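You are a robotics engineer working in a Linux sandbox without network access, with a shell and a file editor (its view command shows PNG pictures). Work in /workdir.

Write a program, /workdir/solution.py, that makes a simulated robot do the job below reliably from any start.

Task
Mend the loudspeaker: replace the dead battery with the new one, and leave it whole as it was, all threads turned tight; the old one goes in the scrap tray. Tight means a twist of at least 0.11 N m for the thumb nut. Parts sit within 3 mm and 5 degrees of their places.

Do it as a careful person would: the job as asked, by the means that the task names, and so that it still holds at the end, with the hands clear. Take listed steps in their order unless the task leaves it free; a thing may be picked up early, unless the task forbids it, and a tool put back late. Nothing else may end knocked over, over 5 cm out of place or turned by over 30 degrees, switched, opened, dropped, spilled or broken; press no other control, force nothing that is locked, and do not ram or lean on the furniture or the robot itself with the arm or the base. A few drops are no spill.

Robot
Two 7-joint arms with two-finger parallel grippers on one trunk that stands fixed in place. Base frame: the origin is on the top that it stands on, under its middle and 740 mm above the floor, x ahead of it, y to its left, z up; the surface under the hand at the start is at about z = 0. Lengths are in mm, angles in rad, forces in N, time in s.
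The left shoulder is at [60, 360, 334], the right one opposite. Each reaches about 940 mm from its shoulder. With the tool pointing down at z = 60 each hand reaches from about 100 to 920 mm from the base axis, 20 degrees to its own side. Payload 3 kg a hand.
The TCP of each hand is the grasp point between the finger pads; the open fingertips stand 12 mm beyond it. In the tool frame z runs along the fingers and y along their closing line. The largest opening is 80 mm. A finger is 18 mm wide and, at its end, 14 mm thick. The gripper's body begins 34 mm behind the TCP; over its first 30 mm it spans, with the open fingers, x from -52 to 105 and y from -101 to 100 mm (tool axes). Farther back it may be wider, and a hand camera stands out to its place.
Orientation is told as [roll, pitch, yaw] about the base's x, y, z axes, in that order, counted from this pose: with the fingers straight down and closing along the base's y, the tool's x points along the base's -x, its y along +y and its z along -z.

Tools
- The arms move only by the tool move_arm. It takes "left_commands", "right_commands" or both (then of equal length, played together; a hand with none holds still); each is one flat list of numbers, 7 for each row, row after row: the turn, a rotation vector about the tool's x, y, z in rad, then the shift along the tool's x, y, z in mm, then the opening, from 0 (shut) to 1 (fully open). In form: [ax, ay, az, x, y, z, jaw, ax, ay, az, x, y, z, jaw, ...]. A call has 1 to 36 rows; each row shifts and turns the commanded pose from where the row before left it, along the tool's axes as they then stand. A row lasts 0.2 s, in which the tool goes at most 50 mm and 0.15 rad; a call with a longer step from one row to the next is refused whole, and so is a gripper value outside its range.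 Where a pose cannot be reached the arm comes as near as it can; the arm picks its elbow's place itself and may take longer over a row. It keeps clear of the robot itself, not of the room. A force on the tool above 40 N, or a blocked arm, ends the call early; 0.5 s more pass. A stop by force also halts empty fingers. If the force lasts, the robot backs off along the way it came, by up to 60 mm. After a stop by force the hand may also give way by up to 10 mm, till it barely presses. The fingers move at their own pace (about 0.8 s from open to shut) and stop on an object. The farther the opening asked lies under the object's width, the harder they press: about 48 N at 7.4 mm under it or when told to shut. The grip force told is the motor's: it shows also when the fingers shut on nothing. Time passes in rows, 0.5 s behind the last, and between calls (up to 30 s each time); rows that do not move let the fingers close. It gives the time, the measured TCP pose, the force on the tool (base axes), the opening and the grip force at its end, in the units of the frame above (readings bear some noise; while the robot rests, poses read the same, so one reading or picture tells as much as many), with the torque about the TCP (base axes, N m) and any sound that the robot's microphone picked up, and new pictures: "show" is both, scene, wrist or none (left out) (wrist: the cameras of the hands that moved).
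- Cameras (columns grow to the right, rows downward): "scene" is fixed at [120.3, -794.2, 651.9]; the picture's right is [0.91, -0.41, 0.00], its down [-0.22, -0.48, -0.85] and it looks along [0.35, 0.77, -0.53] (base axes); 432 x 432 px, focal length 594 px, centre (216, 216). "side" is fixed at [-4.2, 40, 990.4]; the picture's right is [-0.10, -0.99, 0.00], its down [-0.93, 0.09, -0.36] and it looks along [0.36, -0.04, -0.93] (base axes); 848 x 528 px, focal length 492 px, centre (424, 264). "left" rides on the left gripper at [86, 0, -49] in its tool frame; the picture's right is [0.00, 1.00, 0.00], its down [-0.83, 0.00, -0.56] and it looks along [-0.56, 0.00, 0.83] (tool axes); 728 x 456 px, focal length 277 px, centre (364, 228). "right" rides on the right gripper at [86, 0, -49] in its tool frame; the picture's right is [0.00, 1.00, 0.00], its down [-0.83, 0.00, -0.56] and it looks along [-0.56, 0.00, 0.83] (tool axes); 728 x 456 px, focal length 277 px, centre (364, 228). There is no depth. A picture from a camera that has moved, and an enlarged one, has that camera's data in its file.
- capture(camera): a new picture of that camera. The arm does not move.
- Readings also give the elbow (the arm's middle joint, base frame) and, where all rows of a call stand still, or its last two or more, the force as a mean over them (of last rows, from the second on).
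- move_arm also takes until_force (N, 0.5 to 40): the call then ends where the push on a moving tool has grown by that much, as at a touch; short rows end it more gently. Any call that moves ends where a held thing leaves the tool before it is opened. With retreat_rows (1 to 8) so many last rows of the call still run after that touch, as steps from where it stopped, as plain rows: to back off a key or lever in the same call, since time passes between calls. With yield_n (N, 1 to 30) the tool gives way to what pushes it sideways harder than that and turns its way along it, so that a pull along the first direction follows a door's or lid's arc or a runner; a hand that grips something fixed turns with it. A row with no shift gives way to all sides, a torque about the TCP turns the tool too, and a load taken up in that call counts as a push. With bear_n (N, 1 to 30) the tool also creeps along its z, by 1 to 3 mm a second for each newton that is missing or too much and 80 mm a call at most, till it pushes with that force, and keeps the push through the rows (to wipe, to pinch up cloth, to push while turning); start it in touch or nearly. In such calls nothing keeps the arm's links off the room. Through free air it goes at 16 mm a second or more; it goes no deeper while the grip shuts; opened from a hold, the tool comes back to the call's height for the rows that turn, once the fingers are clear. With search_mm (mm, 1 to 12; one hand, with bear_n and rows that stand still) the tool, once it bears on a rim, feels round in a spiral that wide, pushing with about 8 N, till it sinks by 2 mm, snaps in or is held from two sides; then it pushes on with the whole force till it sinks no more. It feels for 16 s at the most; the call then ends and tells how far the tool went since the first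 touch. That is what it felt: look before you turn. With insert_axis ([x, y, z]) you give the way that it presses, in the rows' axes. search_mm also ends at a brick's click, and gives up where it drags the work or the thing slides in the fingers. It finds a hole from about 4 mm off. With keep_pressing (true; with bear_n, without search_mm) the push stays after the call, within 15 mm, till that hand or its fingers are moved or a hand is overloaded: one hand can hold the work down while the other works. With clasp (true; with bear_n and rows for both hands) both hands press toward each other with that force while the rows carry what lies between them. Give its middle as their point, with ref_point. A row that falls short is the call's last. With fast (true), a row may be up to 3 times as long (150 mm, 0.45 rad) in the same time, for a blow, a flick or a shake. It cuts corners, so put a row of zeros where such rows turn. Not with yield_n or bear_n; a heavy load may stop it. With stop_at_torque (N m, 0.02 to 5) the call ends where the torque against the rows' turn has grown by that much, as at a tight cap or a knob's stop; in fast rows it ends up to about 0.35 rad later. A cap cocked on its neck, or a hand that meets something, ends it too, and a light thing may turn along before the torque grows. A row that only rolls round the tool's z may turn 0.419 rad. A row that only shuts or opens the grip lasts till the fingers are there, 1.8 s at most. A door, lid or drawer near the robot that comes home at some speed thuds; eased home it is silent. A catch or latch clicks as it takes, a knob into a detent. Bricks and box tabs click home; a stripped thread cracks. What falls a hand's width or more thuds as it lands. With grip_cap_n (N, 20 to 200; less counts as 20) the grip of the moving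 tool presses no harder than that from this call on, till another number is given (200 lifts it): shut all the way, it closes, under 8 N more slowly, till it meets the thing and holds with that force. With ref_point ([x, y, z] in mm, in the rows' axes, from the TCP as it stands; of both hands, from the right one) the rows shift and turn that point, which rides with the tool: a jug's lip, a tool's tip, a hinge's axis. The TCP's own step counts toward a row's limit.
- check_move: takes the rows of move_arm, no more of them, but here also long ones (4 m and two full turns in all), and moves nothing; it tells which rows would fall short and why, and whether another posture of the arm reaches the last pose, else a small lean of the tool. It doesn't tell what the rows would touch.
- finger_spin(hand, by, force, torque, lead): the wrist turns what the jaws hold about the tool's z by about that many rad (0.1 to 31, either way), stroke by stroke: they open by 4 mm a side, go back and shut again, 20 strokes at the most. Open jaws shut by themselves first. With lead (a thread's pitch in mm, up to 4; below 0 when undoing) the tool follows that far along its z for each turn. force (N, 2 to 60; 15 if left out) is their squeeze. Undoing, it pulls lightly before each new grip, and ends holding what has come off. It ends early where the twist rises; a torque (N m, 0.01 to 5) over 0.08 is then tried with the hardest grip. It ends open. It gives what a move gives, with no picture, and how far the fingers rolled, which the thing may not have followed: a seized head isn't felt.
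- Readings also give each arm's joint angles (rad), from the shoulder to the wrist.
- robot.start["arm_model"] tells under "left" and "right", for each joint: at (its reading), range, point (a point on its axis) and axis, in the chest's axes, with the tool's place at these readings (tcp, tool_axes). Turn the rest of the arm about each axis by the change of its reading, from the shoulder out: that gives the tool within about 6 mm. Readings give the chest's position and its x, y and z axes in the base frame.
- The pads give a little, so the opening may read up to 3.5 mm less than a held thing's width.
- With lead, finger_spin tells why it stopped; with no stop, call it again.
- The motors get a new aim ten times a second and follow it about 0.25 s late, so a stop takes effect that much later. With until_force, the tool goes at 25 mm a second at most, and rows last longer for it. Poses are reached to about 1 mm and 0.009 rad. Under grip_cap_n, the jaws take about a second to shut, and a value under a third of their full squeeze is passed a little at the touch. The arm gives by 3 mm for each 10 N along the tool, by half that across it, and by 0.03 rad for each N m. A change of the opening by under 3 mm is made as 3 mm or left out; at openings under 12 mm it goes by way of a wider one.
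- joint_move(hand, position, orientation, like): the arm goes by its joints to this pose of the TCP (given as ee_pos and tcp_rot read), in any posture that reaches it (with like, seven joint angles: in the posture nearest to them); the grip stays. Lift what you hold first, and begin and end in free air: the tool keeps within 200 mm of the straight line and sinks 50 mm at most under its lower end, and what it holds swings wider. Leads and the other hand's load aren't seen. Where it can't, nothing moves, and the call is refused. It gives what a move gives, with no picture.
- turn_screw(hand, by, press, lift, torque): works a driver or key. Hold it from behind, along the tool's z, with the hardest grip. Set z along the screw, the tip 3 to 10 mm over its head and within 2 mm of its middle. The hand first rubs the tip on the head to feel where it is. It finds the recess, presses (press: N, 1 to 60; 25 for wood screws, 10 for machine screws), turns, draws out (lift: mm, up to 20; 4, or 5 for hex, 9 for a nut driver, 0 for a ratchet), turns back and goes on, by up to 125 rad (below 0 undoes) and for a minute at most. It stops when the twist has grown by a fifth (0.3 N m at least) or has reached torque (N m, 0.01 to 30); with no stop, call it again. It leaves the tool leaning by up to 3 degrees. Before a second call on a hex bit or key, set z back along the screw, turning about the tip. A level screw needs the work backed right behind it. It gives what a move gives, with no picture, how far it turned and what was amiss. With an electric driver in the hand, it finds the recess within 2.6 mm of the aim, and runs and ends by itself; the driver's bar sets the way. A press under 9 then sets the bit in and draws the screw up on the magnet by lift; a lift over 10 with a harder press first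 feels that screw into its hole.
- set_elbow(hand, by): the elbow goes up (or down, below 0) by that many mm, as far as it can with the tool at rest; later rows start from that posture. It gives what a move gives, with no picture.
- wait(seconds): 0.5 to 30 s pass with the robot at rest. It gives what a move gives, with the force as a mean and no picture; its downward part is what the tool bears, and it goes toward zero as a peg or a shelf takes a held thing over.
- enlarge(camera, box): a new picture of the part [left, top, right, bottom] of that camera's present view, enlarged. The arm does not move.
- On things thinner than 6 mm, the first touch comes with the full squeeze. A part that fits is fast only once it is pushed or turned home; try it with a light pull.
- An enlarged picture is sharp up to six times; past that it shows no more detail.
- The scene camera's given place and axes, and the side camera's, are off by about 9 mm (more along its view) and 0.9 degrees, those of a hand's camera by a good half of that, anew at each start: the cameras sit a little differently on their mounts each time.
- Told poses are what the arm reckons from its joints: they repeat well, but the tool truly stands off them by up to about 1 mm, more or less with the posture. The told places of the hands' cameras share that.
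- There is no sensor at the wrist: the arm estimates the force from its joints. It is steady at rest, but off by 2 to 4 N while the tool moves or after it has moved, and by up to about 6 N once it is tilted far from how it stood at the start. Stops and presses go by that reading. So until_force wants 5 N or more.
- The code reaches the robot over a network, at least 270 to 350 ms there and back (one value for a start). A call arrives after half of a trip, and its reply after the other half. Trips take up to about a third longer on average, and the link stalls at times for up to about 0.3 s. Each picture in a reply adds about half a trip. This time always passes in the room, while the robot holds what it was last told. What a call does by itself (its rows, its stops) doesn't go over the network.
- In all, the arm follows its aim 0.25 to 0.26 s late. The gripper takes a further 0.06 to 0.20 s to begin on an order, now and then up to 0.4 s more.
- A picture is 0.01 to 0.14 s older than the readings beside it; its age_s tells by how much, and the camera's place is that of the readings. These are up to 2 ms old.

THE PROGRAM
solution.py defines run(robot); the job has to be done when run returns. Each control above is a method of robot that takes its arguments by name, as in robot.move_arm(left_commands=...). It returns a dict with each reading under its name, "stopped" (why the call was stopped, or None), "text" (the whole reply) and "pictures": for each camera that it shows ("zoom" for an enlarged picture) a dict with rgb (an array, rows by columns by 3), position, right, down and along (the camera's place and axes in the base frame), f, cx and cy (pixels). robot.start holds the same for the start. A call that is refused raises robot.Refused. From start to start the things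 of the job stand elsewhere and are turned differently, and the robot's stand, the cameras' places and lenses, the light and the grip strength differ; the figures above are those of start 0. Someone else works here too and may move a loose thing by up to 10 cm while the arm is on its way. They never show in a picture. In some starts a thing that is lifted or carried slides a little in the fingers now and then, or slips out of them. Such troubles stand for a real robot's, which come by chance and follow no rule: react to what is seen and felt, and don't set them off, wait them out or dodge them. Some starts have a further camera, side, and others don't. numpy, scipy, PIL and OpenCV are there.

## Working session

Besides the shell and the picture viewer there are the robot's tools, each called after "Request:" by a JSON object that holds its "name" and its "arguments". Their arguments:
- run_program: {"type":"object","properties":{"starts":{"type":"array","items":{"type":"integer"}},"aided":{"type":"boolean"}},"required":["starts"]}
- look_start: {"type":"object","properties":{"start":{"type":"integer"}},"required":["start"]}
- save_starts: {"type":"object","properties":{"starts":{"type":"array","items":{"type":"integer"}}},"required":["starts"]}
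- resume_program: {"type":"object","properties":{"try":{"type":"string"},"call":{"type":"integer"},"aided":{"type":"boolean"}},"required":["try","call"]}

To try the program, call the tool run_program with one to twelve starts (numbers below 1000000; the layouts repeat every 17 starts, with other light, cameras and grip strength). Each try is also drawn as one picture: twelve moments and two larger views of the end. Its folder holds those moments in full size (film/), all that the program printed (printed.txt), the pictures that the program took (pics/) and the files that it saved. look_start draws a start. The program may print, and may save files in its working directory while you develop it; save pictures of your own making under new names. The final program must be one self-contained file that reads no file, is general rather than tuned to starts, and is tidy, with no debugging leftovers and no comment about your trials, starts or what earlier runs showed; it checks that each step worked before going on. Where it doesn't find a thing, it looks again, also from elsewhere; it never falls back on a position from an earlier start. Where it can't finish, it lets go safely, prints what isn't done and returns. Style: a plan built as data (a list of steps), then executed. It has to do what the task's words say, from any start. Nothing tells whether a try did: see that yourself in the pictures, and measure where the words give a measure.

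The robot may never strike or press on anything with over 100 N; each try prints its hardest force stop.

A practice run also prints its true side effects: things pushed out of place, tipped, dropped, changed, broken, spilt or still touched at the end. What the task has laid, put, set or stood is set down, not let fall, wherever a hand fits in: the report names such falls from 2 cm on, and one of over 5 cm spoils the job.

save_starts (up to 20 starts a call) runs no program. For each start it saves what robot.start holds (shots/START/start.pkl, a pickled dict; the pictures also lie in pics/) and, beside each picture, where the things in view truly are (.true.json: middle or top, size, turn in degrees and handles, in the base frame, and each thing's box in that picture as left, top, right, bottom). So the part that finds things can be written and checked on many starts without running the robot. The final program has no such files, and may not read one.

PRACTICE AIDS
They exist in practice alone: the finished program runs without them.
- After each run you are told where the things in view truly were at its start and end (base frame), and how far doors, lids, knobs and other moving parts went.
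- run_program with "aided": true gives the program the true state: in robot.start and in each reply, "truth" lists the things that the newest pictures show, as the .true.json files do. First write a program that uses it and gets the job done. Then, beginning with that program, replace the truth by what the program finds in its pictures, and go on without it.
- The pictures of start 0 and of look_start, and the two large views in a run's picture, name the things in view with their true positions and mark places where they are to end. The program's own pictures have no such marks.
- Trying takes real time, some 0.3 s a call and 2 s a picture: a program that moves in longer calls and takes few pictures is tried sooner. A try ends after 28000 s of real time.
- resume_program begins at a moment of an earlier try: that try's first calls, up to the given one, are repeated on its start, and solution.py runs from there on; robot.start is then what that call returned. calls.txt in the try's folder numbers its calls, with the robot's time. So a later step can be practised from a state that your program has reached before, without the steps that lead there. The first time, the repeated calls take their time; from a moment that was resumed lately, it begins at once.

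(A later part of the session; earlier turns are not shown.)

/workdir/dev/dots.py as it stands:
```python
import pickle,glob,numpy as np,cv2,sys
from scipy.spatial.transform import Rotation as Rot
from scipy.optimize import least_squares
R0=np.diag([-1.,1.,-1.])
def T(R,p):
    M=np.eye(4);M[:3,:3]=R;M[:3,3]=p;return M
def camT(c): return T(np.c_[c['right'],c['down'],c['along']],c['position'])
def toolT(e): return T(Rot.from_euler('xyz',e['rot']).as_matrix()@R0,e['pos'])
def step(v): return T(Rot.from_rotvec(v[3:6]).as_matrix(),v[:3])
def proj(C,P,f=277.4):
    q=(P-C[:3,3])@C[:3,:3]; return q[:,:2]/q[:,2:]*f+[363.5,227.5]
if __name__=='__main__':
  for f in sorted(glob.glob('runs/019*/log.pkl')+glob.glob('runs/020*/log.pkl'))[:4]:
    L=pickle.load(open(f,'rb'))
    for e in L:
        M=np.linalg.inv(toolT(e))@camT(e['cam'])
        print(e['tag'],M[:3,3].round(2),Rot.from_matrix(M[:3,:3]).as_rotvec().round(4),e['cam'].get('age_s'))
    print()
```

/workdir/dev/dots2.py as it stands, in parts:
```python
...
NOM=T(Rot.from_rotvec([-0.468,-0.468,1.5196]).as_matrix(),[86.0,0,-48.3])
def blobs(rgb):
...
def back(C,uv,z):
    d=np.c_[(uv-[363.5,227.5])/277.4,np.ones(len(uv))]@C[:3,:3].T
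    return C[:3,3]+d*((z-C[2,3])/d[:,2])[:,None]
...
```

View /workdir/v/a.png

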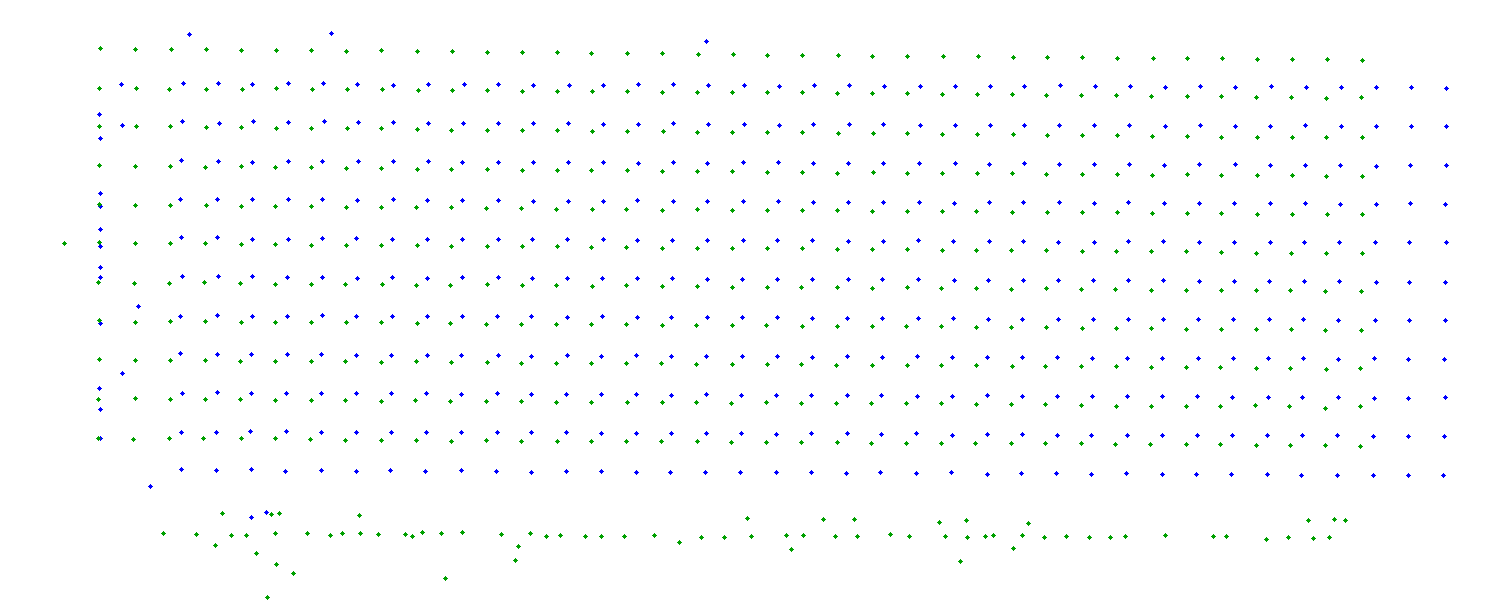

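```bash
cd /workdir; cat > dev/dots3.py <<'EOF'
import sys; sys.path.insert(0,'dev')
from dots2 import *
I,J=np.meshgrid(np.arange(37)-18,np.arange(11)-5); G=np.c_[I.ravel(),J.ravel()].astype(float)
def index(e,c):
    uv=blobs(e['rgb']); P=back(camT(e['cam']),uv,60.)[:,:2]-c; Q=np.c_[-P[:,1],P[:,0]]
    best=None; tr=cKDTree(Q)
    for s in (0.92,0.95,0.98,1.01,1.04,1.07):
      for a in (-.012,0,.012):
        g=G*[3.7*s,4.1*s]@np.array([[1,a],[-a,1]])
        off=np.stack(np.meshgrid(np.arange(-15,15,.7),np.arange(-15,15,.7)),-1).reshape(-1,2)
        edge=(abs(G[:,0])>=17)|(abs(G[:,1])==5)
        d=tr.query((g[edge][None]+off[:,None]).reshape(-1,2),distance_upper_bound=1.5)[0].reshape(len(off),-1)
        sc=np.minimum(d,1.5).mean(1); k=sc.argmin()
        if best is None or sc[k]<best[0]: best=(sc[k],g+off[k])
    g=best[1]
    for it in range(6):
        d,k=tr.query(g); ok=d<(1.5 if it<3 else 0.8)
        Hm,_=cv2.findHomography(G[ok],Q[k[ok]],0); g=cv2.perspectiveTransform(G[None],Hm)[0]
    return G[ok],uv[k[ok]]
out={}
for f in sorted(glob.glob('runs/019*/log.pkl')+glob.glob('runs/020*/log.pkl')):
    L=pickle.load(open(f,'rb'))[3:]
    c=np.array([o for o in L[0]['truth'] if 'cover' in o['name']][0]['centre'][:2])
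    obs=[index(e,c) for e in L]
    print(f[5:16],[len(o[0]) for o in obs])
    for src in ('cam','tool'):
        Cs=[camT(e['cam']) if src=='cam' else toolT(e)@NOM for e in L]
        def res(x):
            W=T(Rot.from_euler('z',-np.pi/2+x[8]).as_matrix(),[c[0]+x[6],c[1]+x[7],60]); r=[]
            for C,(g,uv) in zip(Cs,obs):
                P=np.c_[g*x[9:11],np.zeros(len(g))]@W[:3,:3].T+W[:3,3]
                r.append((proj(C@step(x[:6]),P)-uv).ravel())
            return np.concatenate(r)
        s=least_squares(res,[0]*9+[3.7,4.1],loss='soft_l1',f_scale=.3); x=s.x
        print('   ',src,'rms',res(x).std().round(3),'d',x[:3].round(2),np.degrees(x[3:6]).round(2),'cover',x[6:8].round(2),np.degrees(x[8]).round(2),'pitch',x[9:].round(3))
        out[f,src]=x
    # free pose per view
    rr=[]
    for e,(g,uv) in zip(L,obs):
        ok,rv,tv=cv2.solvePnP(np.c_[g*x[9:11],np.zeros(len(g))],uv,np.array([[277.4,0,363.5],[0,277.4,227.5],[0,0,1]]),None)
        p=cv2.projectPoints(np.c_[g*x[9:11],np.zeros(len(g))],rv,tv,np.array([[277.4,0,363.5],[0,277.4,227.5],[0,0,1]]),None)[0][:,0]
        rr.append((p-uv).std().round(3))
    print('    free',np.array(rr))
pickle.dump(out,open('dev/dotcal.pkl','wb'))
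EOF
python dev/dots3.py
```

```text
019_start17 [407, 407, 407, 407, 407]
    cam rms 0.183 d [0.31 0.03 7.03] [ 0.08 -0.4  -0.  ] cover [0.54 0.12] 0.07 pitch [3.622 4.004]
    tool rms 0.156 d [-0.17 -0.05  7.28] [ 0.07 -0.19 -0.01] cover [-0.12  0.2 ] 0.08 pitch [3.618 3.998]
    free [0.08  0.09  0.087 0.119 0.118]
020_start18 [407, 407, 407, 407, 407]
    cam rms 0.21 d [ 1.3  -5.42 10.25] [ 0.17 -0.32  0.1 ] cover [-0.3  -1.22] -0.13 pitch [3.619 4.004]
    tool rms 0.126 d [ 1.35 -5.59 10.36] [ 0.15 -0.36  0.11] cover [-0.12 -0.75] -0.16 pitch [3.622 4.008]
    free [0.083 0.081 0.083 0.105 0.098]
020_start22 [407, 403, 407, 407, 407]
    cam rms 0.201 d [-1.65 -2.9  -8.01] [-0.18 -0.33  0.33] cover [-0.49 -0.14] -0.24 pitch [3.625 4.008]
    tool rms 0.13 d [-1.86 -2.69 -8.12] [-0.14 -0.3   0.16] cover [-0.26  0.39] -0.02 pitch [3.624 4.007]
    free [0.054 0.082 0.074 0.106 0.091]
020_start25 [396, 407, 407, 407, 407]
    cam rms 1.78 d [ 0.33 -6.11  3.52] [-0.43  0.33 -0.13] cover [-0.18 -0.41] 0.0 pitch [3.619 4.026]
    tool rms 1.863 d [ 0.06 -6.17  3.47] [-0.47  0.41 -0.08] cover [-0.58 -0.17] 0.03 pitch [3.621 4.032]
    free [0.117 0.096 0.091 0.132 0.113]
020_start26 [407, 407, 407, 407, 407]
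    cam rms 0.188 d [3.28 8.38 5.64] [-0.6  -0.33  0.16] cover [0.35 0.69] -0.21 pitch [3.628 4.008]
    tool rms 0.126 d [2.76 6.32 5.85] [-0.71 -0.15  0.03] cover [-0.28  0.03] 0.02 pitch [3.626 4.006]
    free [0.08  0.091 0.086 0.116 0.106]
020_start27 [406, 406, 407, 407, 407]
    cam rms 0.15 d [ 0.51 -0.59  0.92] [ 0.19 -0.41  0.4 ] cover [-0.41  0.11] -0.01 pitch [3.616 3.996]
    tool rms 0.217 d [ 1.22 -0.5   0.48] [ 0.22 -0.7   0.51] cover [-0.01  0.39] -0.19 pitch [3.626 4.006]
    free [0.088 0.099 0.1   0.121 0.108]
020_start29 [407, 407, 407, 407, 407]
    cam rms 0.193 d [ 3.62  1.14 13.09] [0.1  0.45 0.15] cover [ 0.15 -0.21] 0.14 pitch [3.61  3.987]
    tool rms 0.23 d [ 3.68  1.02 12.72] [0.17 0.42 0.31] cover [-0.14  0.73] 0.02 pitch [3.626 4.006]
    free [0.067 0.083 0.08  0.104 0.112]
020_start31 [396, 407, 396, 407, 407]
    cam rms 2.296 d [-3.01 -3.06  6.93] [ 0.7   0.06 -0.25] cover [0.64 1.13] -0.08 pitch [3.613 3.976]
    tool rms 2.396 d [-2.91 -3.36  7.16] [ 0.65  0.01 -0.38] cover [0.63 0.45] 0.09 pitch [3.61  3.974]
    free [0.089 0.094 0.091 0.13  0.13 ]
020_start32 [224, 144, 149, 141, 407]
    cam rms 5.662 d [ 3.22  5.06 12.37] [ 2.49 -1.23  4.46] cover [-2.16  3.01] -4.49 pitch [3.57  3.942]
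    tool rms 5.667 d [ 2.79  5.44 12.62] [ 2.6  -1.07  4.42] cover [-1.67  2.29] -4.46 pitch [3.567 3.932]
    free [0.687 0.753 0.721 0.858 0.105]
020_start33 [407, 407, 407, 407, 407]
    cam rms 0.165 d [-2.28  0.44  6.91] [-0.55  0.27 -0.11] cover [-0.24 -0.29] -0.09 pitch [3.626 4.01 ]
    tool rms 0.172 d [-2.46  0.45  6.67] [-0.44  0.33 -0.17] cover [ 0.24 -0.11] 0.08 pitch [3.632 4.012]
    free [0.065 0.08  0.083 0.114 0.111]
020_start38 [406, 407, 407, 407, 407]
    cam rms 0.219 d [-6.36  1.16 -0.86] [ 0.09 -0.09 -0.36] cover [0.96 0.69] -0.09 pitch [3.622 4.011]
    tool rms 0.162 d [-6.29  1.35 -0.88] [ 0.14 -0.06 -0.53] cover [0.28 0.21] 0.06 pitch [3.623 4.008]
    free [0.095 0.084 0.081 0.092 0.091]
020_start40 [407, 407, 407, 407, 407]
    cam rms 0.117 d [-1.12  0.84  0.88] [ 0.27 -0.17  0.41] cover [0.65 0.31] -0.02 pitch [3.619 4.001]
    tool rms 0.152 d [-0.91  0.98  0.69] [ 0.33 -0.26  0.26] cover [-0.02  0.17] 0.11 pitch [3.619 3.998]
    free [0.07  0.085 0.086 0.115 0.117]
```

Request:
{"name": "run_program", "arguments": {"starts": [0], "aided": true}}

```text
start 0: the program ran to its end; ended at 37 s after 13 calls; force stops 0; side effects: none; picture: runs/021_start0/film.png
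truly, at the start (base frame, mm): new battery middle [201.0, -104.0, 5.0], turned -62.0 degrees; grille cover middle [318.0, 30.0, 40.0], turned -90.0 degrees; scrap tray top [366.0, -155.0, 4.0], turned -103.0 degrees; power bank sleeve middle [468.0, -425.0, 41.0], turned -90.0 degrees; leaflet middle [586.0, -18.0, 133.0], turned -95.0 degrees; upper cell spacer middle [403.0, -490.0, 12.0], turned -90.0 degrees; scrap tray middle [366.0, -155.0, 12.0], turned 77.0 degrees; round cell middle [258.0, -380.0, 36.0], turned -90.0 degrees; lower cell spacer middle [338.0, -490.0, 7.0], turned -90.0 degrees; round cell middle [258.0, -414.0, 36.0], turned -90.0 degrees; round cell middle [258.0, -448.0, 36.0], turned -90.0 degrees; round cell middle [258.0, -482.0, 36.0], turned -90.0 degrees; usb module middle [408.0, -605.0, 6.0], turned -90.0 degrees; leaflet middle [637.0, -690.0, 133.0], turned -90.0 degrees; round cell middle [258.0, -516.0, 36.0], turned -90.0 degrees
truly, at the end (base frame, mm): new battery middle [201.0, -104.0, 5.0], turned -62.0 degrees; grille cover middle [318.0, 30.0, 40.0], turned -90.0 degrees; scrap tray top [366.0, -155.0, 4.0], turned -103.0 degrees; speaker back shell middle [318.0, 30.0, 28.0], turned -90.0 degrees; scrap tray middle [366.0, -155.0, 12.0], turned 77.0 degrees; leaflet middle [586.0, -18.0, 133.0], turned -95.0 degrees
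```

```bash
cd /workdir; sed -e "s#glob.glob('runs/019\*/log.pkl')+glob.glob('runs/020\*/log.pkl')#glob.glob('runs/021*/log.pkl')#; s#dotcal.pkl#dotcal0.pkl#" dev/dots3.py > dev/dots4.py; python dev/dots4.py; python - <<'EOF'
import pickle,numpy as np
s=pickle.load(open('shots/0/start.pkl','rb'))
m=s['arm_model']['right']
print(m.keys() if isinstance(m,dict) else m)
print(str(m)[:1500])
EOF
cat runs/014_start0/calls.txt | cut -c1-110 | sed -n '100,141p' | head -5; ls runs/014_start0/pics | head -4; cat runs/014_start0/pics/119_right.json
```

```text
021_start0/ [271, 277, 275, 241, 407]
    cam rms 2.112 d [-5.45 -3.05 13.15] [-0.38  0.51 -0.42] cover [-0.13 -0.44] 0.06 pitch [3.567 4.05 ]
    tool rms 2.251 d [-5.21 -2.92 12.89] [-0.33  0.45 -0.42] cover [ 0.05 -0.65] 0.1 pitch [3.567 4.05 ]
    free [0.69  0.62  0.396 0.651 0.304]
dict_keys(['at', 'range', 'point', 'axis', 'slides', 'tcp', 'tool_axes'])
{'at': [0.07051, -0.04835, 0.03805, 2.26788, 0.00227, 0.92153, 0.10664], 'range': [[-2.86234, 2.86234], [-1.72788, 1.72788], [-2.86234, 2.86234], [0.10472, 3.03687], [-2.86234, 2.86234], [-0.57596, 3.12414], [-3.64774, 2.07694]], 'point': [[60.0, -360.0, 0.0], [60.0, -360.0, 0.0], [44.8, -361.1, 315.7], [126.7, -352.1, 319.6], [480.5, -313.9, 153.3], [480.5, -313.9, 153.3], [568.0, -304.5, 46.4]], 'axis': [[0.0, 0.0, 1.0], [-0.0704, 0.9975, 0.0], [-0.0482, -0.0034, 0.9988], [-0.1083, 0.9941, -0.0018], [0.7922, 0.0852, -0.6043], [-0.1069, 0.9943, 0.0], [0.0005, 0.0, -1.0]], 'slides': [False, False, False, False, False, False, False], 'tcp': [568.0, -304.5, -53.6], 'tool_axes': [[-1.0, -0.0004, -0.0005], [-0.0004, 1.0, 0.0], [0.0005, 0.0, -1.0]]}
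100 415.6 s move_arm
101 416.0 s enlarge
102 418.4 s move_arm
103 421.2 s move_arm
104 423.2 s move_arm
109_zoom.json
109_zoom.png
111_right.json
111_right.png
{"position": [231.8, 29.9, 123.9], "right": [0.0044, 1.0, 0.0091], "down": [0.8286, -0.0088, 0.56], "along": [0.56, 0.005, -0.8285], "f": 277.4, "cx": 364.0, "cy": 228.0, "age_s": 0.105}
```

```bash
cd /workdir; mkdir -p src; cat > src/a_geom.py <<'EOF'
"""Replace the loudspeaker's dead battery with the right arm and its hand camera."""
import math
from collections import namedtuple

import cv2
import numpy as np
from scipy import ndimage
from scipy.optimize import least_squares
from scipy.spatial.transform import Rotation

QUARTER = math.pi / 2
FINGERS_DOWN = np.diag([-1.0, 1.0, -1.0, 1.0])


class Unfinished(Exception):
    """The job cannot be taken any further."""


# ---------------------------------------------------------------- poses (4 x 4, mm)

def frame(rotation, position):
    result = np.eye(4)
    result[:3, :3], result[:3, 3] = rotation, position
    return result


def nudge(step):
    """The pose that shifts by step[:3] and turns by the rotation vector step[3:]."""
    return frame(cv2.Rodrigues(np.array(step[3:6], float))[0], step[:3])


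def flat(x=0.0, y=0.0, z=0.0, yaw=0.0):
    return nudge([x, y, z, 0, 0, yaw])


def hand_pose(x, y, z, yaw, pitch=0.0):
    """Fingers down; a positive pitch lifts the side opposite the camera."""
    return flat(x, y, z, yaw) @ nudge([0, 0, 0, 0, pitch, 0]) @ FINGERS_DOWN


def inverse(pose):
    return frame(pose[:3, :3].T, -pose[:3, :3].T @ pose[:3, 3])


def carry(pose, points):
    return points @ pose[:3, :3].T + pose[:3, 3]


def raised(pose, height):
    return flat(z=height) @ pose


def wrap(angle, period=2 * math.pi):
    return (angle + period / 2) % period - period / 2


def yaw_of(pose):
    return math.atan2(pose[1, 0], pose[0, 0])


def tilt_of(pose):
    return math.acos(np.clip(pose[2, 2], -1, 1))


def levelled(pose, z):
    return flat(pose[0, 3], pose[1, 3], z, yaw_of(pose))


def apart(one, other):
    """The level distance between two poses."""
    return float(np.linalg.norm(one[:2, 3] - other[:2, 3]))


def outline(length, width, radius, z, x=0.0):
    """The corner points of a level rounded rectangle, counter-clockwise."""
    points = []
    for corner, (sx, sy) in enumerate([(1, 1), (-1, 1), (-1, -1), (1, -1)]):
        for angle in np.linspace(0, QUARTER, 9) + corner * QUARTER:
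            points.append([x + sx * (length / 2 - radius) + radius * math.cos(angle),
                           sy * (width / 2 - radius) + radius * math.sin(angle), z])
    return np.array(points)


def circle(diameter, z, x=0.0):
    return outline(diameter, diameter, diameter / 2, z, x)


def block(length, width, radius, low, high, bevel=0.0):
    """The corner points of a rounded block whose top edge is bevelled."""
    return np.vstack([outline(length, width, radius, low), outline(length, width, radius, high - bevel),
                      outline(length - 2 * bevel, width - 2 * bevel, max(radius - bevel, 0), high)])


EOF
cat > src/b_fit.py <<'EOF'
# ---------------------------------------------------------------- pictures

# A colour is a list of soft limits (weights of log red, green and blue; threshold; softness),
# in a picture that is scaled so that the table top is neutral.
REDNESS, YELLOWNESS, BLUENESS, BRIGHTNESS = np.array([[1, -1, 0], [.5, .5, -1], [0, -1, 1], [1 / 3] * 3])
RED = [(REDNESS, .55, .25)]
GREEN = [(-REDNESS, .4, .2), (-BLUENESS, -.15, .2)]
BLUE = [(BLUENESS - REDNESS, .85, .3), (BLUENESS, .3, .2)]
YELLOW = [(YELLOWNESS, .5, .3), (-REDNESS, -.55, .2)]
BLACK = [(-BRIGHTNESS, .85, .3), (REDNESS, -.35, .2), (-REDNESS, -.35, .2)]
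GREY = [(-YELLOWNESS, .13, .08), (YELLOWNESS, -.55, .15), (BRIGHTNESS, -.95, .25), (REDNESS, -.3, .15)]

# An edge is the convex outline of some points as a camera sees it, with a colour on its inner side.
Edge = namedtuple("Edge", "points colour")


def likeness(scaled, colour):
    """How much each pixel has the colour, from 0 to 1."""
    logs = np.log(scaled)
    return np.clip(np.min([.5 + (logs @ weights - level) / (2 * soft) for weights, level, soft in colour], 0), 0, 1)


class View:
    """A picture of the hand camera, and the pose of the tool when it was taken."""

    def __init__(self, picture, tool, eye):
        self.tool, self.eye = tool, eye
        self.focal, self.centre = picture["f"], np.array([picture["cx"], picture["cy"]]) - .5
        self.scaled = ((cv2.GaussianBlur(picture["rgb"].astype(np.float32), (0, 0), .6) + 8)
                       / (eye.table_colour + 8)).astype(np.float32)
        self.size = np.array(self.scaled.shape[1::-1])

    @property
    def camera(self):
        return self.tool @ self.eye.mount

    def project(self, points, camera=None):
        seen = carry(inverse(self.camera if camera is None else camera), points)
        return seen[:, :2] / np.maximum(seen[:, 2:], 5) * self.focal + self.centre

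    def on_level(self, pixels, z):
        """Where the rays through these pixels meet the height z."""
        camera = self.camera
        rays = np.c_[(np.asarray(pixels, float) - self.centre) / self.focal, np.ones(len(pixels))] @ camera[:3, :3].T
        return camera[:3, 3] + rays * ((z - camera[2, 3]) / np.minimum(rays[:, 2], -.05))[:, None]

    def shows(self, pixels, border=0):
        return np.all((pixels >= border) & (pixels <= self.size - 1 - border), axis=-1)

    def sample(self, pixels):
        return cv2.remap(self.scaled, pixels.astype(np.float32), None, cv2.INTER_LINEAR,
                         borderMode=cv2.BORDER_REPLICATE)

    def silhouette(self, points, margin=0):
        mask = np.zeros(self.scaled.shape[:2], np.uint8)
        hull = cv2.convexHull(np.clip(self.project(points), -5000, 5000).round().astype(np.int32))
        cv2.fillConvexPoly(mask, hull, 1)
        if margin:
            cv2.polylines(mask, [hull], True, 1, 2 * margin)
        return mask > 0

    def trace(self, edge, pose, reach):
        """Model points along an edge, with the picture's nearest matching edge points.

        Gives the model points, the edge's normals, the pixels found, and which were found."""
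        corners = self.project(carry(pose, edge.points))
        order = cv2.convexHull(corners.astype(np.float32), returnPoints=False).ravel()
        sides = corners[np.roll(order, -1)] - corners[order]
        lengths = np.linalg.norm(sides, axis=1) + 1e-9
        ends = np.cumsum(lengths)
        along = (np.arange(count := int(np.clip(ends[-1] / 3, 24, 240))) + .5) * ends[-1] / count
        side = np.searchsorted(ends, along)
        share = ((ends[side] - along) / lengths[side])[:, None]
        points = edge.points[order[side]] * share + edge.points[np.roll(order, -1)[side]] * (1 - share)
        pixels = self.project(carry(pose, points))
        normals = (sides / lengths[:, None])[side][:, ::-1] * [1, -1]
        inside = self.shows(pixels, 4)
        if not inside.any():
            return points[:0], normals[:0], pixels[:0], inside[:0]
        points, pixels, normals = points[inside], pixels[inside], normals[inside]

        offsets = np.arange(-reach - 4, reach + 4.1, .5)
        profile = self.sample(pixels[:, None] + normals[:, None] * offsets[:, None])
        drop = ndimage.correlate1d(likeness(profile, edge.colour), [.2] * 5 + [0] + [-.2] * 5, axis=1, mode="nearest")
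        drop[:, np.abs(offsets) > reach] = 0
        best = np.argmax(drop - .15 * np.abs(offsets) / reach, axis=1)
        found = drop[np.arange(len(best)), best] > .35
        steepness = np.sum(np.gradient(profile, axis=1) ** 2, axis=2) + 1e-12
        offset = offsets[best]
        for _ in range(3):
            weight = steepness * np.exp(-.5 * ((offsets - offset[:, None]) / 1.2) ** 2)
            offset = weight @ offsets / weight.sum(1)
        return points, normals, pixels + normals * offset[:, None], found


def align(sightings, spread, reaches):
    """Finds the parameters that lay model edges on the pictures' edges.

    A sighting is (view, edges, placing); placing(parameters) gives the part's pose and the camera's mount.
    spread is how far each parameter may lie from zero. Gives the parameters and the share of the edges
    in view that agree with the pictures."""
    spread = np.array(spread, float)
    values, agreement = np.zeros(len(spread)), 0.0
    for reach in reaches:
        matches, total = [], 0
        for view, edges, placing in sightings:
            pose, mount = placing(values)
            as_seen = view.camera @ inverse(view.tool @ mount) @ pose
            points, normals, pixels, found = map(np.concatenate, zip(*[view.trace(e, as_seen, reach) for e in edges]))
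            matches.append((view, placing, points[found], normals[found], pixels[found]))
            total += len(found)

        def misses(trial):
            result = []
            for view, placing, points, normals, pixels in matches:
                pose, mount = placing(trial)
                result.append(np.sum((view.project(carry(pose, points), view.tool @ mount) - pixels) * normals, 1))
            return np.concatenate(result)

        if len(misses(values)) < 12:
            return values, 0.0
        tolerance = max(.5, reach / 6)
        for turn in range(5):
            miss = misses(values)
            slope = np.array([misses(values + d) - miss for d in np.diag(spread) * 1e-3]).T * 1e3
            weight = 1 / (1 + (miss / (tolerance * (3 if turn == 0 else 1))) ** 2) / (2 * tolerance) ** 2
            values = values - spread * np.linalg.solve(slope.T * weight @ slope + np.eye(len(spread)),
                                                       slope.T * weight @ miss + values / spread)
        agreement = np.sum(np.abs(misses(values)) < 1.3) / max(total, 40)
    return values, float(agreement)


EOF
cat > dev/cal.py <<'EOF'
import sys,pickle,glob; sys.path.insert(0,'dev')
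exec(open('src/a_geom.py').read()+open('src/b_fit.py').read())
import dots
NOM=frame(Rotation.from_rotvec([-0.468,-0.468,1.5196]).as_matrix(),[86.0,0,-48.3])
class Eye: pass
def load(f):
    L=pickle.load(open(f,'rb')); eye=Eye(); eye.mount=NOM.copy()
    eye.table_colour=np.median(L[0]['rgb'][60:260,150:580].reshape(-1,3),0)
    V=[View(dict(e['cam'],rgb=e['rgb']),dots.toolT(e),eye) for e in L]
    c=[o for o in L[0]['truth'] if 'cover' in o['name']][0]['centre']
    return L,eye,V,c
def draw(view,items,reach=3,scale=2,box=None):
    im=np.clip(view.scaled*(view.eye.table_colour+8)-8,0,255).astype(np.uint8)[...,::-1]
    im=cv2.resize(im,None,fx=scale,fy=scale,interpolation=cv2.INTER_CUBIC)
    for edges,pose in items:
        for e in edges:
            p,n,px,ok=view.trace(e,pose,reach); q=view.project(carry(pose,p))
            for a,b,o in zip(q,px,ok):
                good=o and np.linalg.norm(a-b)<1.3
                cv2.circle(im,tuple(((a+.5)*scale-.5).round().astype(int)),1,(0,255,0) if good else (0,255,255) if o else (255,0,255),-1)
    if box: im=im[box[1]*scale:box[3]*scale,box[0]*scale:box[2]*scale]
    return im
def shapefit(obs,make,x0,iters=5,reach=4):
    """obs: list of (view,pose); make(x)->edges"""
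    x=np.array(x0,float)
    for it in range(iters):
        E=make(x); M=[]
        for v,pose in obs:
            for k,e in enumerate(E):
                p,n,px,ok=v.trace(e,pose,reach); M.append((v,pose,k,n[ok],px[ok]))
        def res(y):
            E=make(y); r=[]
            for v,pose,k,n,px in M:
                if len(n): r.append((v.project(carry(pose,E[k].points))@n.T).max(0)-(px*n).sum(1))
            return np.concatenate(r+[(y-np.array(x0))*.3])
        x=least_squares(res,x,loss='cauchy',f_scale=.5,diff_step=None).x
    r=res(x); return x,np.median(abs(r)),(abs(r)<1).mean()
if __name__=='__main__':
    D=pickle.load(open('dev/dotcal.pkl','rb'))
    for f in ['runs/019_start17','runs/020_start18','runs/020_start22','runs/020_start26','runs/020_start38','runs/020_start40']:
        f+='/log.pkl'; L,eye,V,c=load(f); x=D[f,'tool']; eye.mount=NOM@nudge(x[:6])
        P=flat(c[0]+x[6],c[1]+x[7],19,-QUARTER+x[8])
        mk=lambda y:[Edge(block(y[0],y[1],y[2],y[3],y[4],y[5]),RED)]
        y,m,g=shapefit([(v,P) for v in V[3:]],mk,[150,58,12,0,41,1])
        print(f,y.round(2),round(m,2),round(g,2))
    cv2.imwrite('v/a.png',np.hstack([draw(V[3],[(mk(y),P)],box=(200,0,520,340),scale=3),draw(V[6],[(mk(y),P)],box=(300,0,620,340),scale=3)]))
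EOF
python dev/cal.py
```

```text
runs/019_start17/log.pkl [149.4   57.41  11.59  -1.3   40.47   0.75] 0.14 0.97
runs/020_start18/log.pkl [ 1.4956e+02  5.7320e+01  1.1520e+01 -1.6500e+00  3.9680e+01  2.0000e-02] 0.13 0.99
runs/020_start22/log.pkl [149.83  57.75  11.79  -1.11  40.26   0.69] 0.12 0.98
runs/020_start26/log.pkl [149.94  57.63  11.88  -1.37  39.68   0.  ] 0.15 0.99
runs/020_start38/log.pkl [149.48  57.28  11.49  -2.43  40.23   0.77] 0.16 0.99
runs/020_start40/log.pkl [149.47  57.56  11.75  -0.93  40.35   0.64] 0.15 0.99
```

View /workdir/v/a.png

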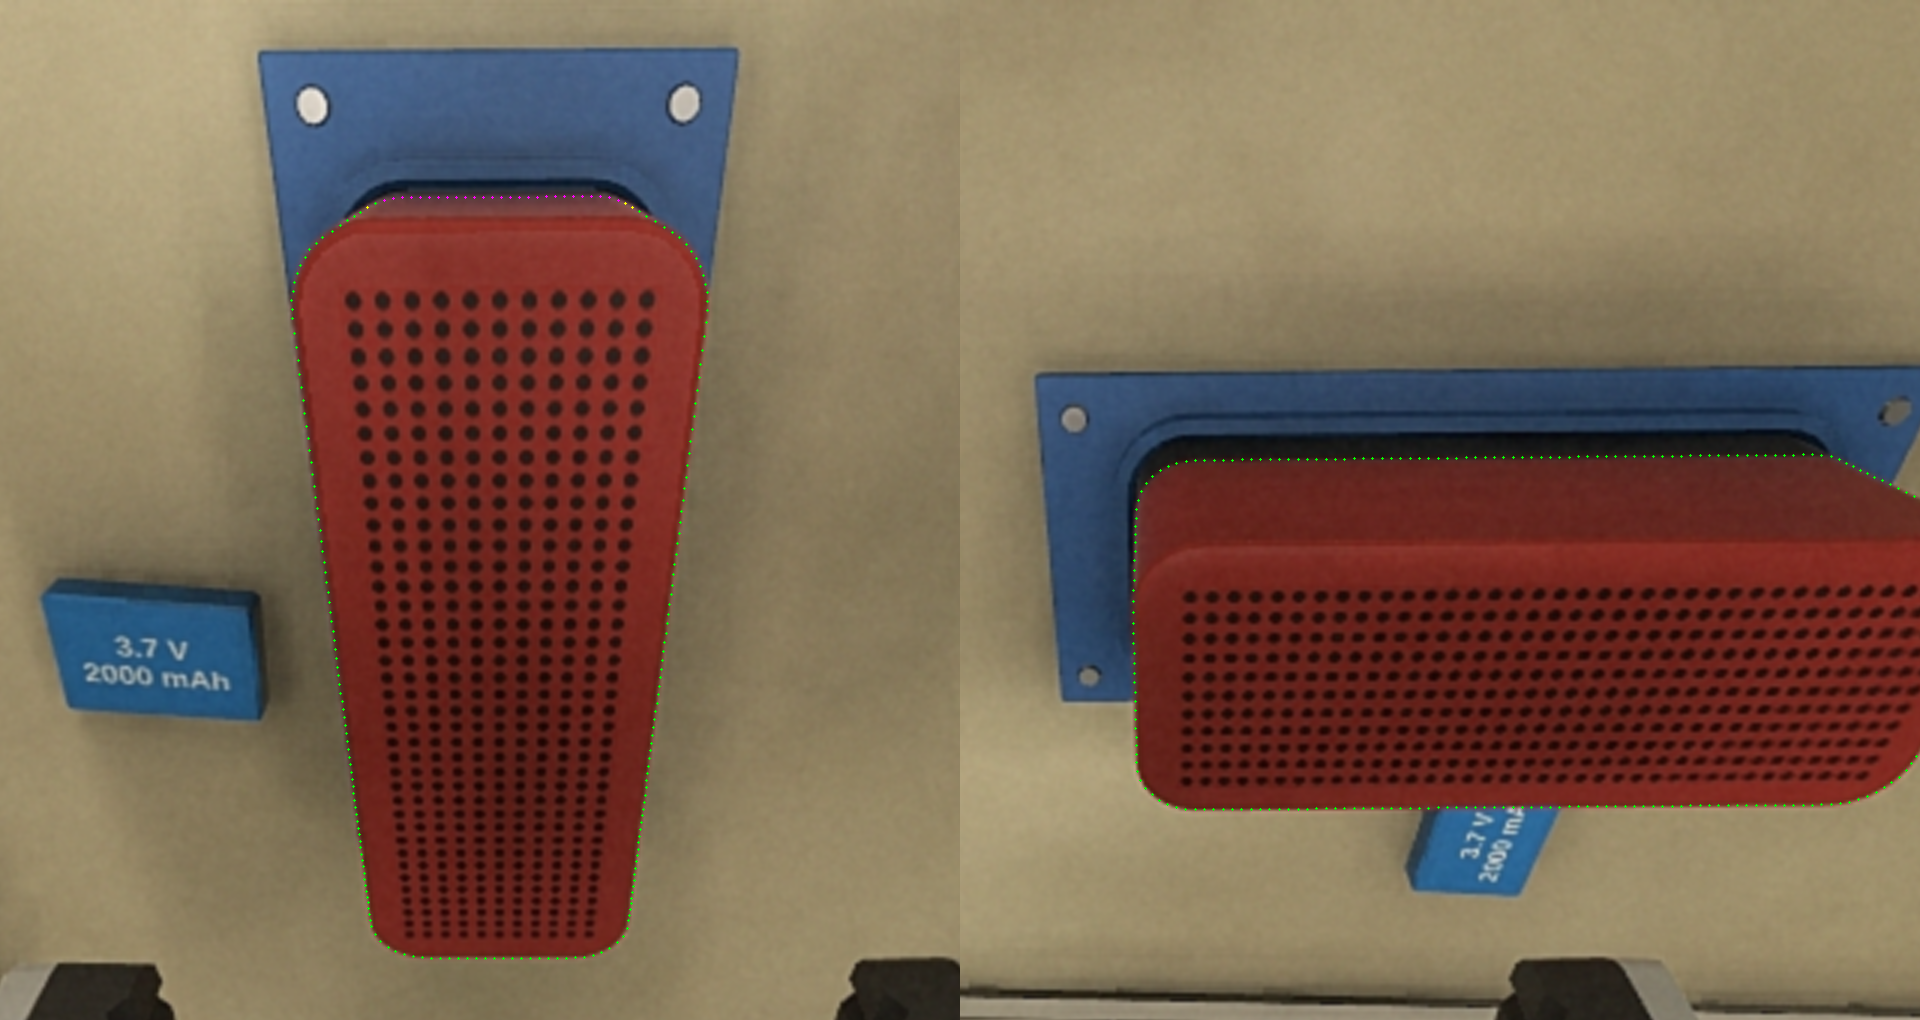

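```bash
cd /workdir; cat > dev/cal2.py <<'EOF'
import sys; sys.path.insert(0,'dev')
src=open('dev/cal.py').read().split("if __name__")[0]
np_opts=None
for gam in (1.0,1.5,2.2):
    b=open('src/b_fit.py').read().replace("np.gradient(profile, axis=1)","np.gradient(profile**%s, axis=1)"%gam)
    exec(src.replace("open('src/b_fit.py').read()","b"))
    np.set_printoptions(suppress=True)
    D=pickle.load(open('dev/dotcal.pkl','rb'))
    for f in ['runs/019_start17','runs/020_start18','runs/020_start22','runs/020_start26','runs/020_start38','runs/020_start40']:
        f+='/log.pkl'; L,eye,V,c=load(f); x=D[f,'tool']; eye.mount=NOM@nudge(x[:6])
        P=flat(c[0]+x[6],c[1]+x[7],19,-QUARTER+x[8])
        mk=lambda y:[Edge(block(y[0],y[1],y[2],y[3],y[4],1.0),RED)]
        y,m,g=shapefit([(v,P) for v in V[3:]],mk,[150,58,12,0,41],iters=3)
        print(gam,f,y.round(2),round(m,2),round(g,2))
EOF
python dev/cal2.py
```

```text
1.0 runs/019_start17/log.pkl [149.4   57.43  11.6   -1.27  40.7 ] 0.14 0.97
1.0 runs/020_start18/log.pkl [149.58  57.43  11.63  -1.5   40.54] 0.14 0.99
1.0 runs/020_start22/log.pkl [149.83  57.77  11.81  -1.08  40.54] 0.12 0.98
1.0 runs/020_start26/log.pkl [149.96  57.74  11.98  -1.19  40.59] 0.17 1.0
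1.0 runs/020_start38/log.pkl [149.47  57.28  11.49  -2.42  40.45] 0.16 0.99
1.0 runs/020_start40/log.pkl [149.47  57.59  11.77  -0.9   40.68] 0.15 0.99
1.5 runs/019_start17/log.pkl [149.44  57.51  11.63  -0.92  40.73] 0.14 0.97
1.5 runs/020_start18/log.pkl [149.65  57.53  11.68  -1.06  40.59] 0.13 0.99
1.5 runs/020_start22/log.pkl [149.88  57.84  11.85  -0.76  40.58] 0.13 0.99
1.5 runs/020_start26/log.pkl [150.    57.84  12.05  -0.75  40.62] 0.16 0.99
1.5 runs/020_start38/log.pkl [149.56  57.39  11.5   -1.85  40.53] 0.14 0.99
1.5 runs/020_start40/log.pkl [149.53  57.67  11.81  -0.56  40.71] 0.15 0.99
2.2 runs/019_start17/log.pkl [149.48  57.6   11.66  -0.48  40.77] 0.15 0.97
2.2 runs/020_start18/log.pkl [149.71  57.64  11.71  -0.5   40.66] 0.14 0.99
2.2 runs/020_start22/log.pkl [149.92  57.92  11.88  -0.36  40.63] 0.13 0.99
2.2 runs/020_start26/log.pkl [150.01  57.93  12.05  -0.22  40.67] 0.16 0.99
2.2 runs/020_start38/log.pkl [149.65  57.51  11.54  -1.13  40.64] 0.13 0.99
2.2 runs/020_start40/log.pkl [149.6   57.76  11.85  -0.13  40.74] 0.14 0.99
```

```bash
cd /workdir; python - <<'EOF'
s=open('src/b_fit.py').read()
s=s.replace("""        self.scaled = ((cv2.GaussianBlur(picture["rgb"].astype(np.float32), (0, 0), .6) + 8)
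                       / (eye.table_colour + 8)).astype(np.float32)
""","""        light = ((picture["rgb"] + 8.0) / (eye.table_colour + 8)).astype(np.float32) ** GAMMA
        self.scaled = cv2.GaussianBlur(light, (0, 0), .6) ** (1 / GAMMA)
""").replace("np.gradient(profile, axis=1)","np.gradient(profile ** GAMMA, axis=1)").replace("# A colour is","GAMMA = 2.2\n\n# A colour is")
open('src/b_fit.py','w').write(s)
EOF
cat > dev/cal3.py <<'EOF'
import sys,time; sys.path.insert(0,'dev')
exec(open('dev/cal.py').read().split("if __name__")[0])
np.set_printoptions(suppress=True)
D=pickle.load(open('dev/dotcal.pkl','rb'))
COVER=[Edge(block(149.75,57.75,11.8,-.3,40.75,1.0),RED)]
out={}
for f in sorted(glob.glob('runs/019*/log.pkl')+glob.glob('runs/02[01]*/log.pkl')):
    L,eye,V,c=load(f)
    P=flat(c[0]+8,c[1]-8,19,-QUARTER+.02)
    for name,use in (('all',V),('4',V[3:7])):
        t=time.time()
        placing=lambda x:(P@flat(x[6],x[7],0,x[8]),NOM@nudge(x[:6]))
        x,a=align([(v,COVER,placing) for v in use],[10,10,10,.01,.01,.01,15,15,.05],(50,30,15,6,3,3))
        Q=placing(x)[0]
        print(f[5:16],name,x[:3].round(2),np.degrees(x[3:6]).round(2),'cover',(Q[:2,3]-c[:2]).round(2),round(np.degrees(yaw_of(Q))+90,2),round(a,2),round(time.time()-t,1))
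        if name=='all': out[f]=x
    if (f,'tool') in D: x=D[f,'tool']; print('             dots',x[:3].round(2),np.degrees(x[3:6]).round(2),'cover',x[6:8].round(2),np.degrees(x[8]).round(2))
pickle.dump(out,open('dev/edgecal.pkl','wb'))
EOF
python dev/cal3.py
```

```text
019_start17 all [ 0.08 -0.15  7.02] [ 0.02 -0.3   0.02] cover [-0.13  0.16] 0.04 0.95 0.2
019_start17 4 [-0.08 -0.02  7.02] [ 0.06 -0.24  0.  ] cover [-0.12  0.21] 0.07 0.95 0.1
             dots [-0.17 -0.05  7.28] [ 0.07 -0.19 -0.01] cover [-0.12  0.2 ] 0.08
020_start18 all [ 1.27 -5.71 10.15] [ 0.08 -0.33  0.1 ] cover [-0.14 -0.79] -0.14 0.96 0.2
020_start18 4 [ 1.36 -5.61 10.18] [ 0.12 -0.36  0.14] cover [-0.14 -0.82] -0.18 0.96 0.1
             dots [ 1.35 -5.59 10.36] [ 0.15 -0.36  0.11] cover [-0.12 -0.75] -0.16
020_start22 all [-2.   -3.02 -8.11] [-0.28 -0.24  0.16] cover [-0.22  0.36] -0.01 0.95 0.2
020_start22 4 [-1.87 -2.53 -8.11] [-0.13 -0.27  0.13] cover [-0.26  0.33] 0.03 0.96 0.1
             dots [-1.86 -2.69 -8.12] [-0.14 -0.3   0.16] cover [-0.26  0.39] -0.02
020_start25 all [ 0.16 -4.98  3.17] [ 0.    0.38 -0.08] cover [-0.63 -0.15] 0.01 0.95 0.2
020_start25 4 [ 0.22 -5.13  3.15] [-0.05  0.36 -0.06] cover [-0.63 -0.14] -0.01 0.96 0.1
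             dots [ 0.06 -6.17  3.47] [-0.47  0.41 -0.08] cover [-0.58 -0.17] 0.03
020_start26 all [2.51 6.19 5.86] [-0.76 -0.06  0.01] cover [-0.32 -0.02] 0.07 0.95 0.2
020_start26 4 [2.46 6.04 5.94] [-0.8  -0.04  0.05] cover [-0.33 -0.04] 0.01 0.96 0.1
             dots [2.76 6.32 5.85] [-0.71 -0.15  0.03] cover [-0.28  0.03] 0.02
020_start27 all [ 0.81 -0.87  0.45] [ 0.05 -0.54  0.48] cover [0.   0.44] -0.11 0.94 0.2
020_start27 4 [ 1.14 -0.39  0.46] [ 0.18 -0.61  0.31] cover [-0.12  0.37] 0.03 0.97 0.1
             dots [ 1.22 -0.5   0.48] [ 0.22 -0.7   0.51] cover [-0.01  0.39] -0.19
020_start29 all [ 3.46  0.91 12.67] [0.11 0.47 0.31] cover [-0.12  0.82] 0.01 0.94 0.2
020_start29 4 [ 3.24  0.87 12.76] [0.08 0.57 0.21] cover [-0.19  0.83] 0.17 0.97 0.1
             dots [ 3.68  1.02 12.72] [0.17 0.42 0.31] cover [-0.14  0.73] 0.02
020_start31 all [-2.18 -4.91  6.88] [ 0.02 -0.23 -0.36] cover [0.61 0.12] -0.0 0.97 0.2
020_start31 4 [-2.11 -4.56  6.87] [ 0.13 -0.24 -0.43] cover [0.57 0.09] 0.06 0.96 0.1
             dots [-2.91 -3.36  7.16] [ 0.65  0.01 -0.38] cover [0.63 0.45] 0.09
020_start32 all [-1.25 -3.76 12.74] [ 0.06 -0.3   0.41] cover [ 0.41 -0.  ] -0.18 0.95 0.2
020_start32 4 [-1.38 -3.83 12.71] [ 0.04 -0.25  0.39] cover [0.4  0.04] -0.14 0.97 0.1
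             dots [ 2.79  5.44 12.62] [ 2.6  -1.07  4.42] cover [-1.67  2.29] -4.46
020_start33 all [-2.16 -0.26  6.96] [-0.75  0.24 -0.17] cover [ 0.28 -0.11] 0.05 0.96 0.2
020_start33 4 [-2.54  0.33  7.05] [-0.54  0.39 -0.18] cover [ 0.27 -0.18] 0.11 0.97 0.1
             dots [-2.46  0.45  6.67] [-0.44  0.33 -0.17] cover [ 0.24 -0.11] 0.08
020_start38 all [-6.29  1.36 -1.07] [ 0.08 -0.06 -0.53] cover [0.28 0.17] 0.06 0.94 0.2
020_start38 4 [-6.21  1.48 -1.14] [ 0.1  -0.07 -0.63] cover [0.23 0.18] 0.18 0.96 0.1
             dots [-6.29  1.35 -0.88] [ 0.14 -0.06 -0.53] cover [0.28 0.21] 0.06
020_start40 all [-0.86  0.12  0.42] [ 0.04 -0.25  0.24] cover [-0.05  0.18] 0.13 0.96 0.2
020_start40 4 [-0.85  0.59  0.41] [ 0.17 -0.23  0.08] cover [-0.11  0.18] 0.31 0.97 0.1
             dots [-0.91  0.98  0.69] [ 0.33 -0.26  0.26] cover [-0.02  0.17] 0.11
021_start0/ all [-1.28 -1.73 13.74] [ 0.15 -0.59 -0.38] cover [-0.06  0.49] -0.01 0.96 0.2
021_start0/ 4 [-1.42 -1.15 13.82] [ 0.33 -0.51 -0.53] cover [-0.14  0.52] 0.16 0.96 0.1
```

```bash
cd /workdir; cat > dev/old.py <<'EOF'
import sys,json; sys.path.insert(0,'dev')
exec(open('dev/cal.py').read().split("if __name__")[0])
np.set_printoptions(suppress=True,linewidth=160)
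COVER=[Edge(block(149.75,57.75,11.8,-.3,40.75,1.0),RED)]
L,eye,V,c=load('runs/021_start0/log.pkl')
for v,e in zip(V,L): v.tool=dots.camT(e['cam'])@inverse(NOM)
P=flat(318,30,19,-QUARTER); placing=lambda x:(P@flat(x[6],x[7],0,x[8]),NOM@nudge(x[:6]))
x,a=align([(v,COVER,placing) for v in V],[10,10,10,.01,.01,.01,15,15,.05],(50,30,15,6,3,3)); eye.mount=placing(x)[1]
def old(run,n,kind='right'):
    f='runs/%03d_start0/pics/%03d_%s'%(run,n,kind); j=json.load(open(f+'.json'))
    return View(dict(j,rgb=cv2.imread(f+'.png')[...,::-1].copy()),dots.camT(j)@inverse(NOM),eye)
def ortho(v,x,y,z,hx,hy,s=6):
    X,Y=np.meshgrid(np.arange(hx,-hx,-1/s),np.arange(hy,-hy,-1/s),indexing='ij')
    px=v.project(np.c_[X.ravel()+x,Y.ravel()+y,np.full(X.size,z)]).reshape(*X.shape,2)
    im=np.clip(v.sample(px)*(eye.table_colour+8)-8,0,255).astype(np.uint8)[...,::-1].copy()
    im=(255*(im/255.)**.7).astype(np.uint8)
    for k in range(-(hx//10)*10,hx+1,10):
        for m in range(-(hy//10)*10,hy+1,10): cv2.circle(im,(int((hy-m)*s),int((hx-k)*s)),2 if k or m else 4,(255,0,255),-1)
    return im
if __name__=='__main__':
    print(x.round(3))
    A=[ortho(old(9,34),318,30,47,36,80,5),ortho(old(13,106),318,30,30.6,36,80,5),ortho(old(14,121),318,30,22,36,80,5),ortho(old(14,119),318,30,28,36,80,5)]
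    B=[ortho(V[6],318,30,3,50,100,4),ortho(old(14,141),318,30,22,50,100,4)]
    cv2.imwrite('v/a.png',np.vstack([np.hstack(A[:2]),np.hstack(A[2:]),np.hstack(B)]))
EOF
python dev/old.py
```

```text
[-1.378 -1.769 13.956  0.002 -0.01  -0.007 -0.697 -0.222 -0.001]
```

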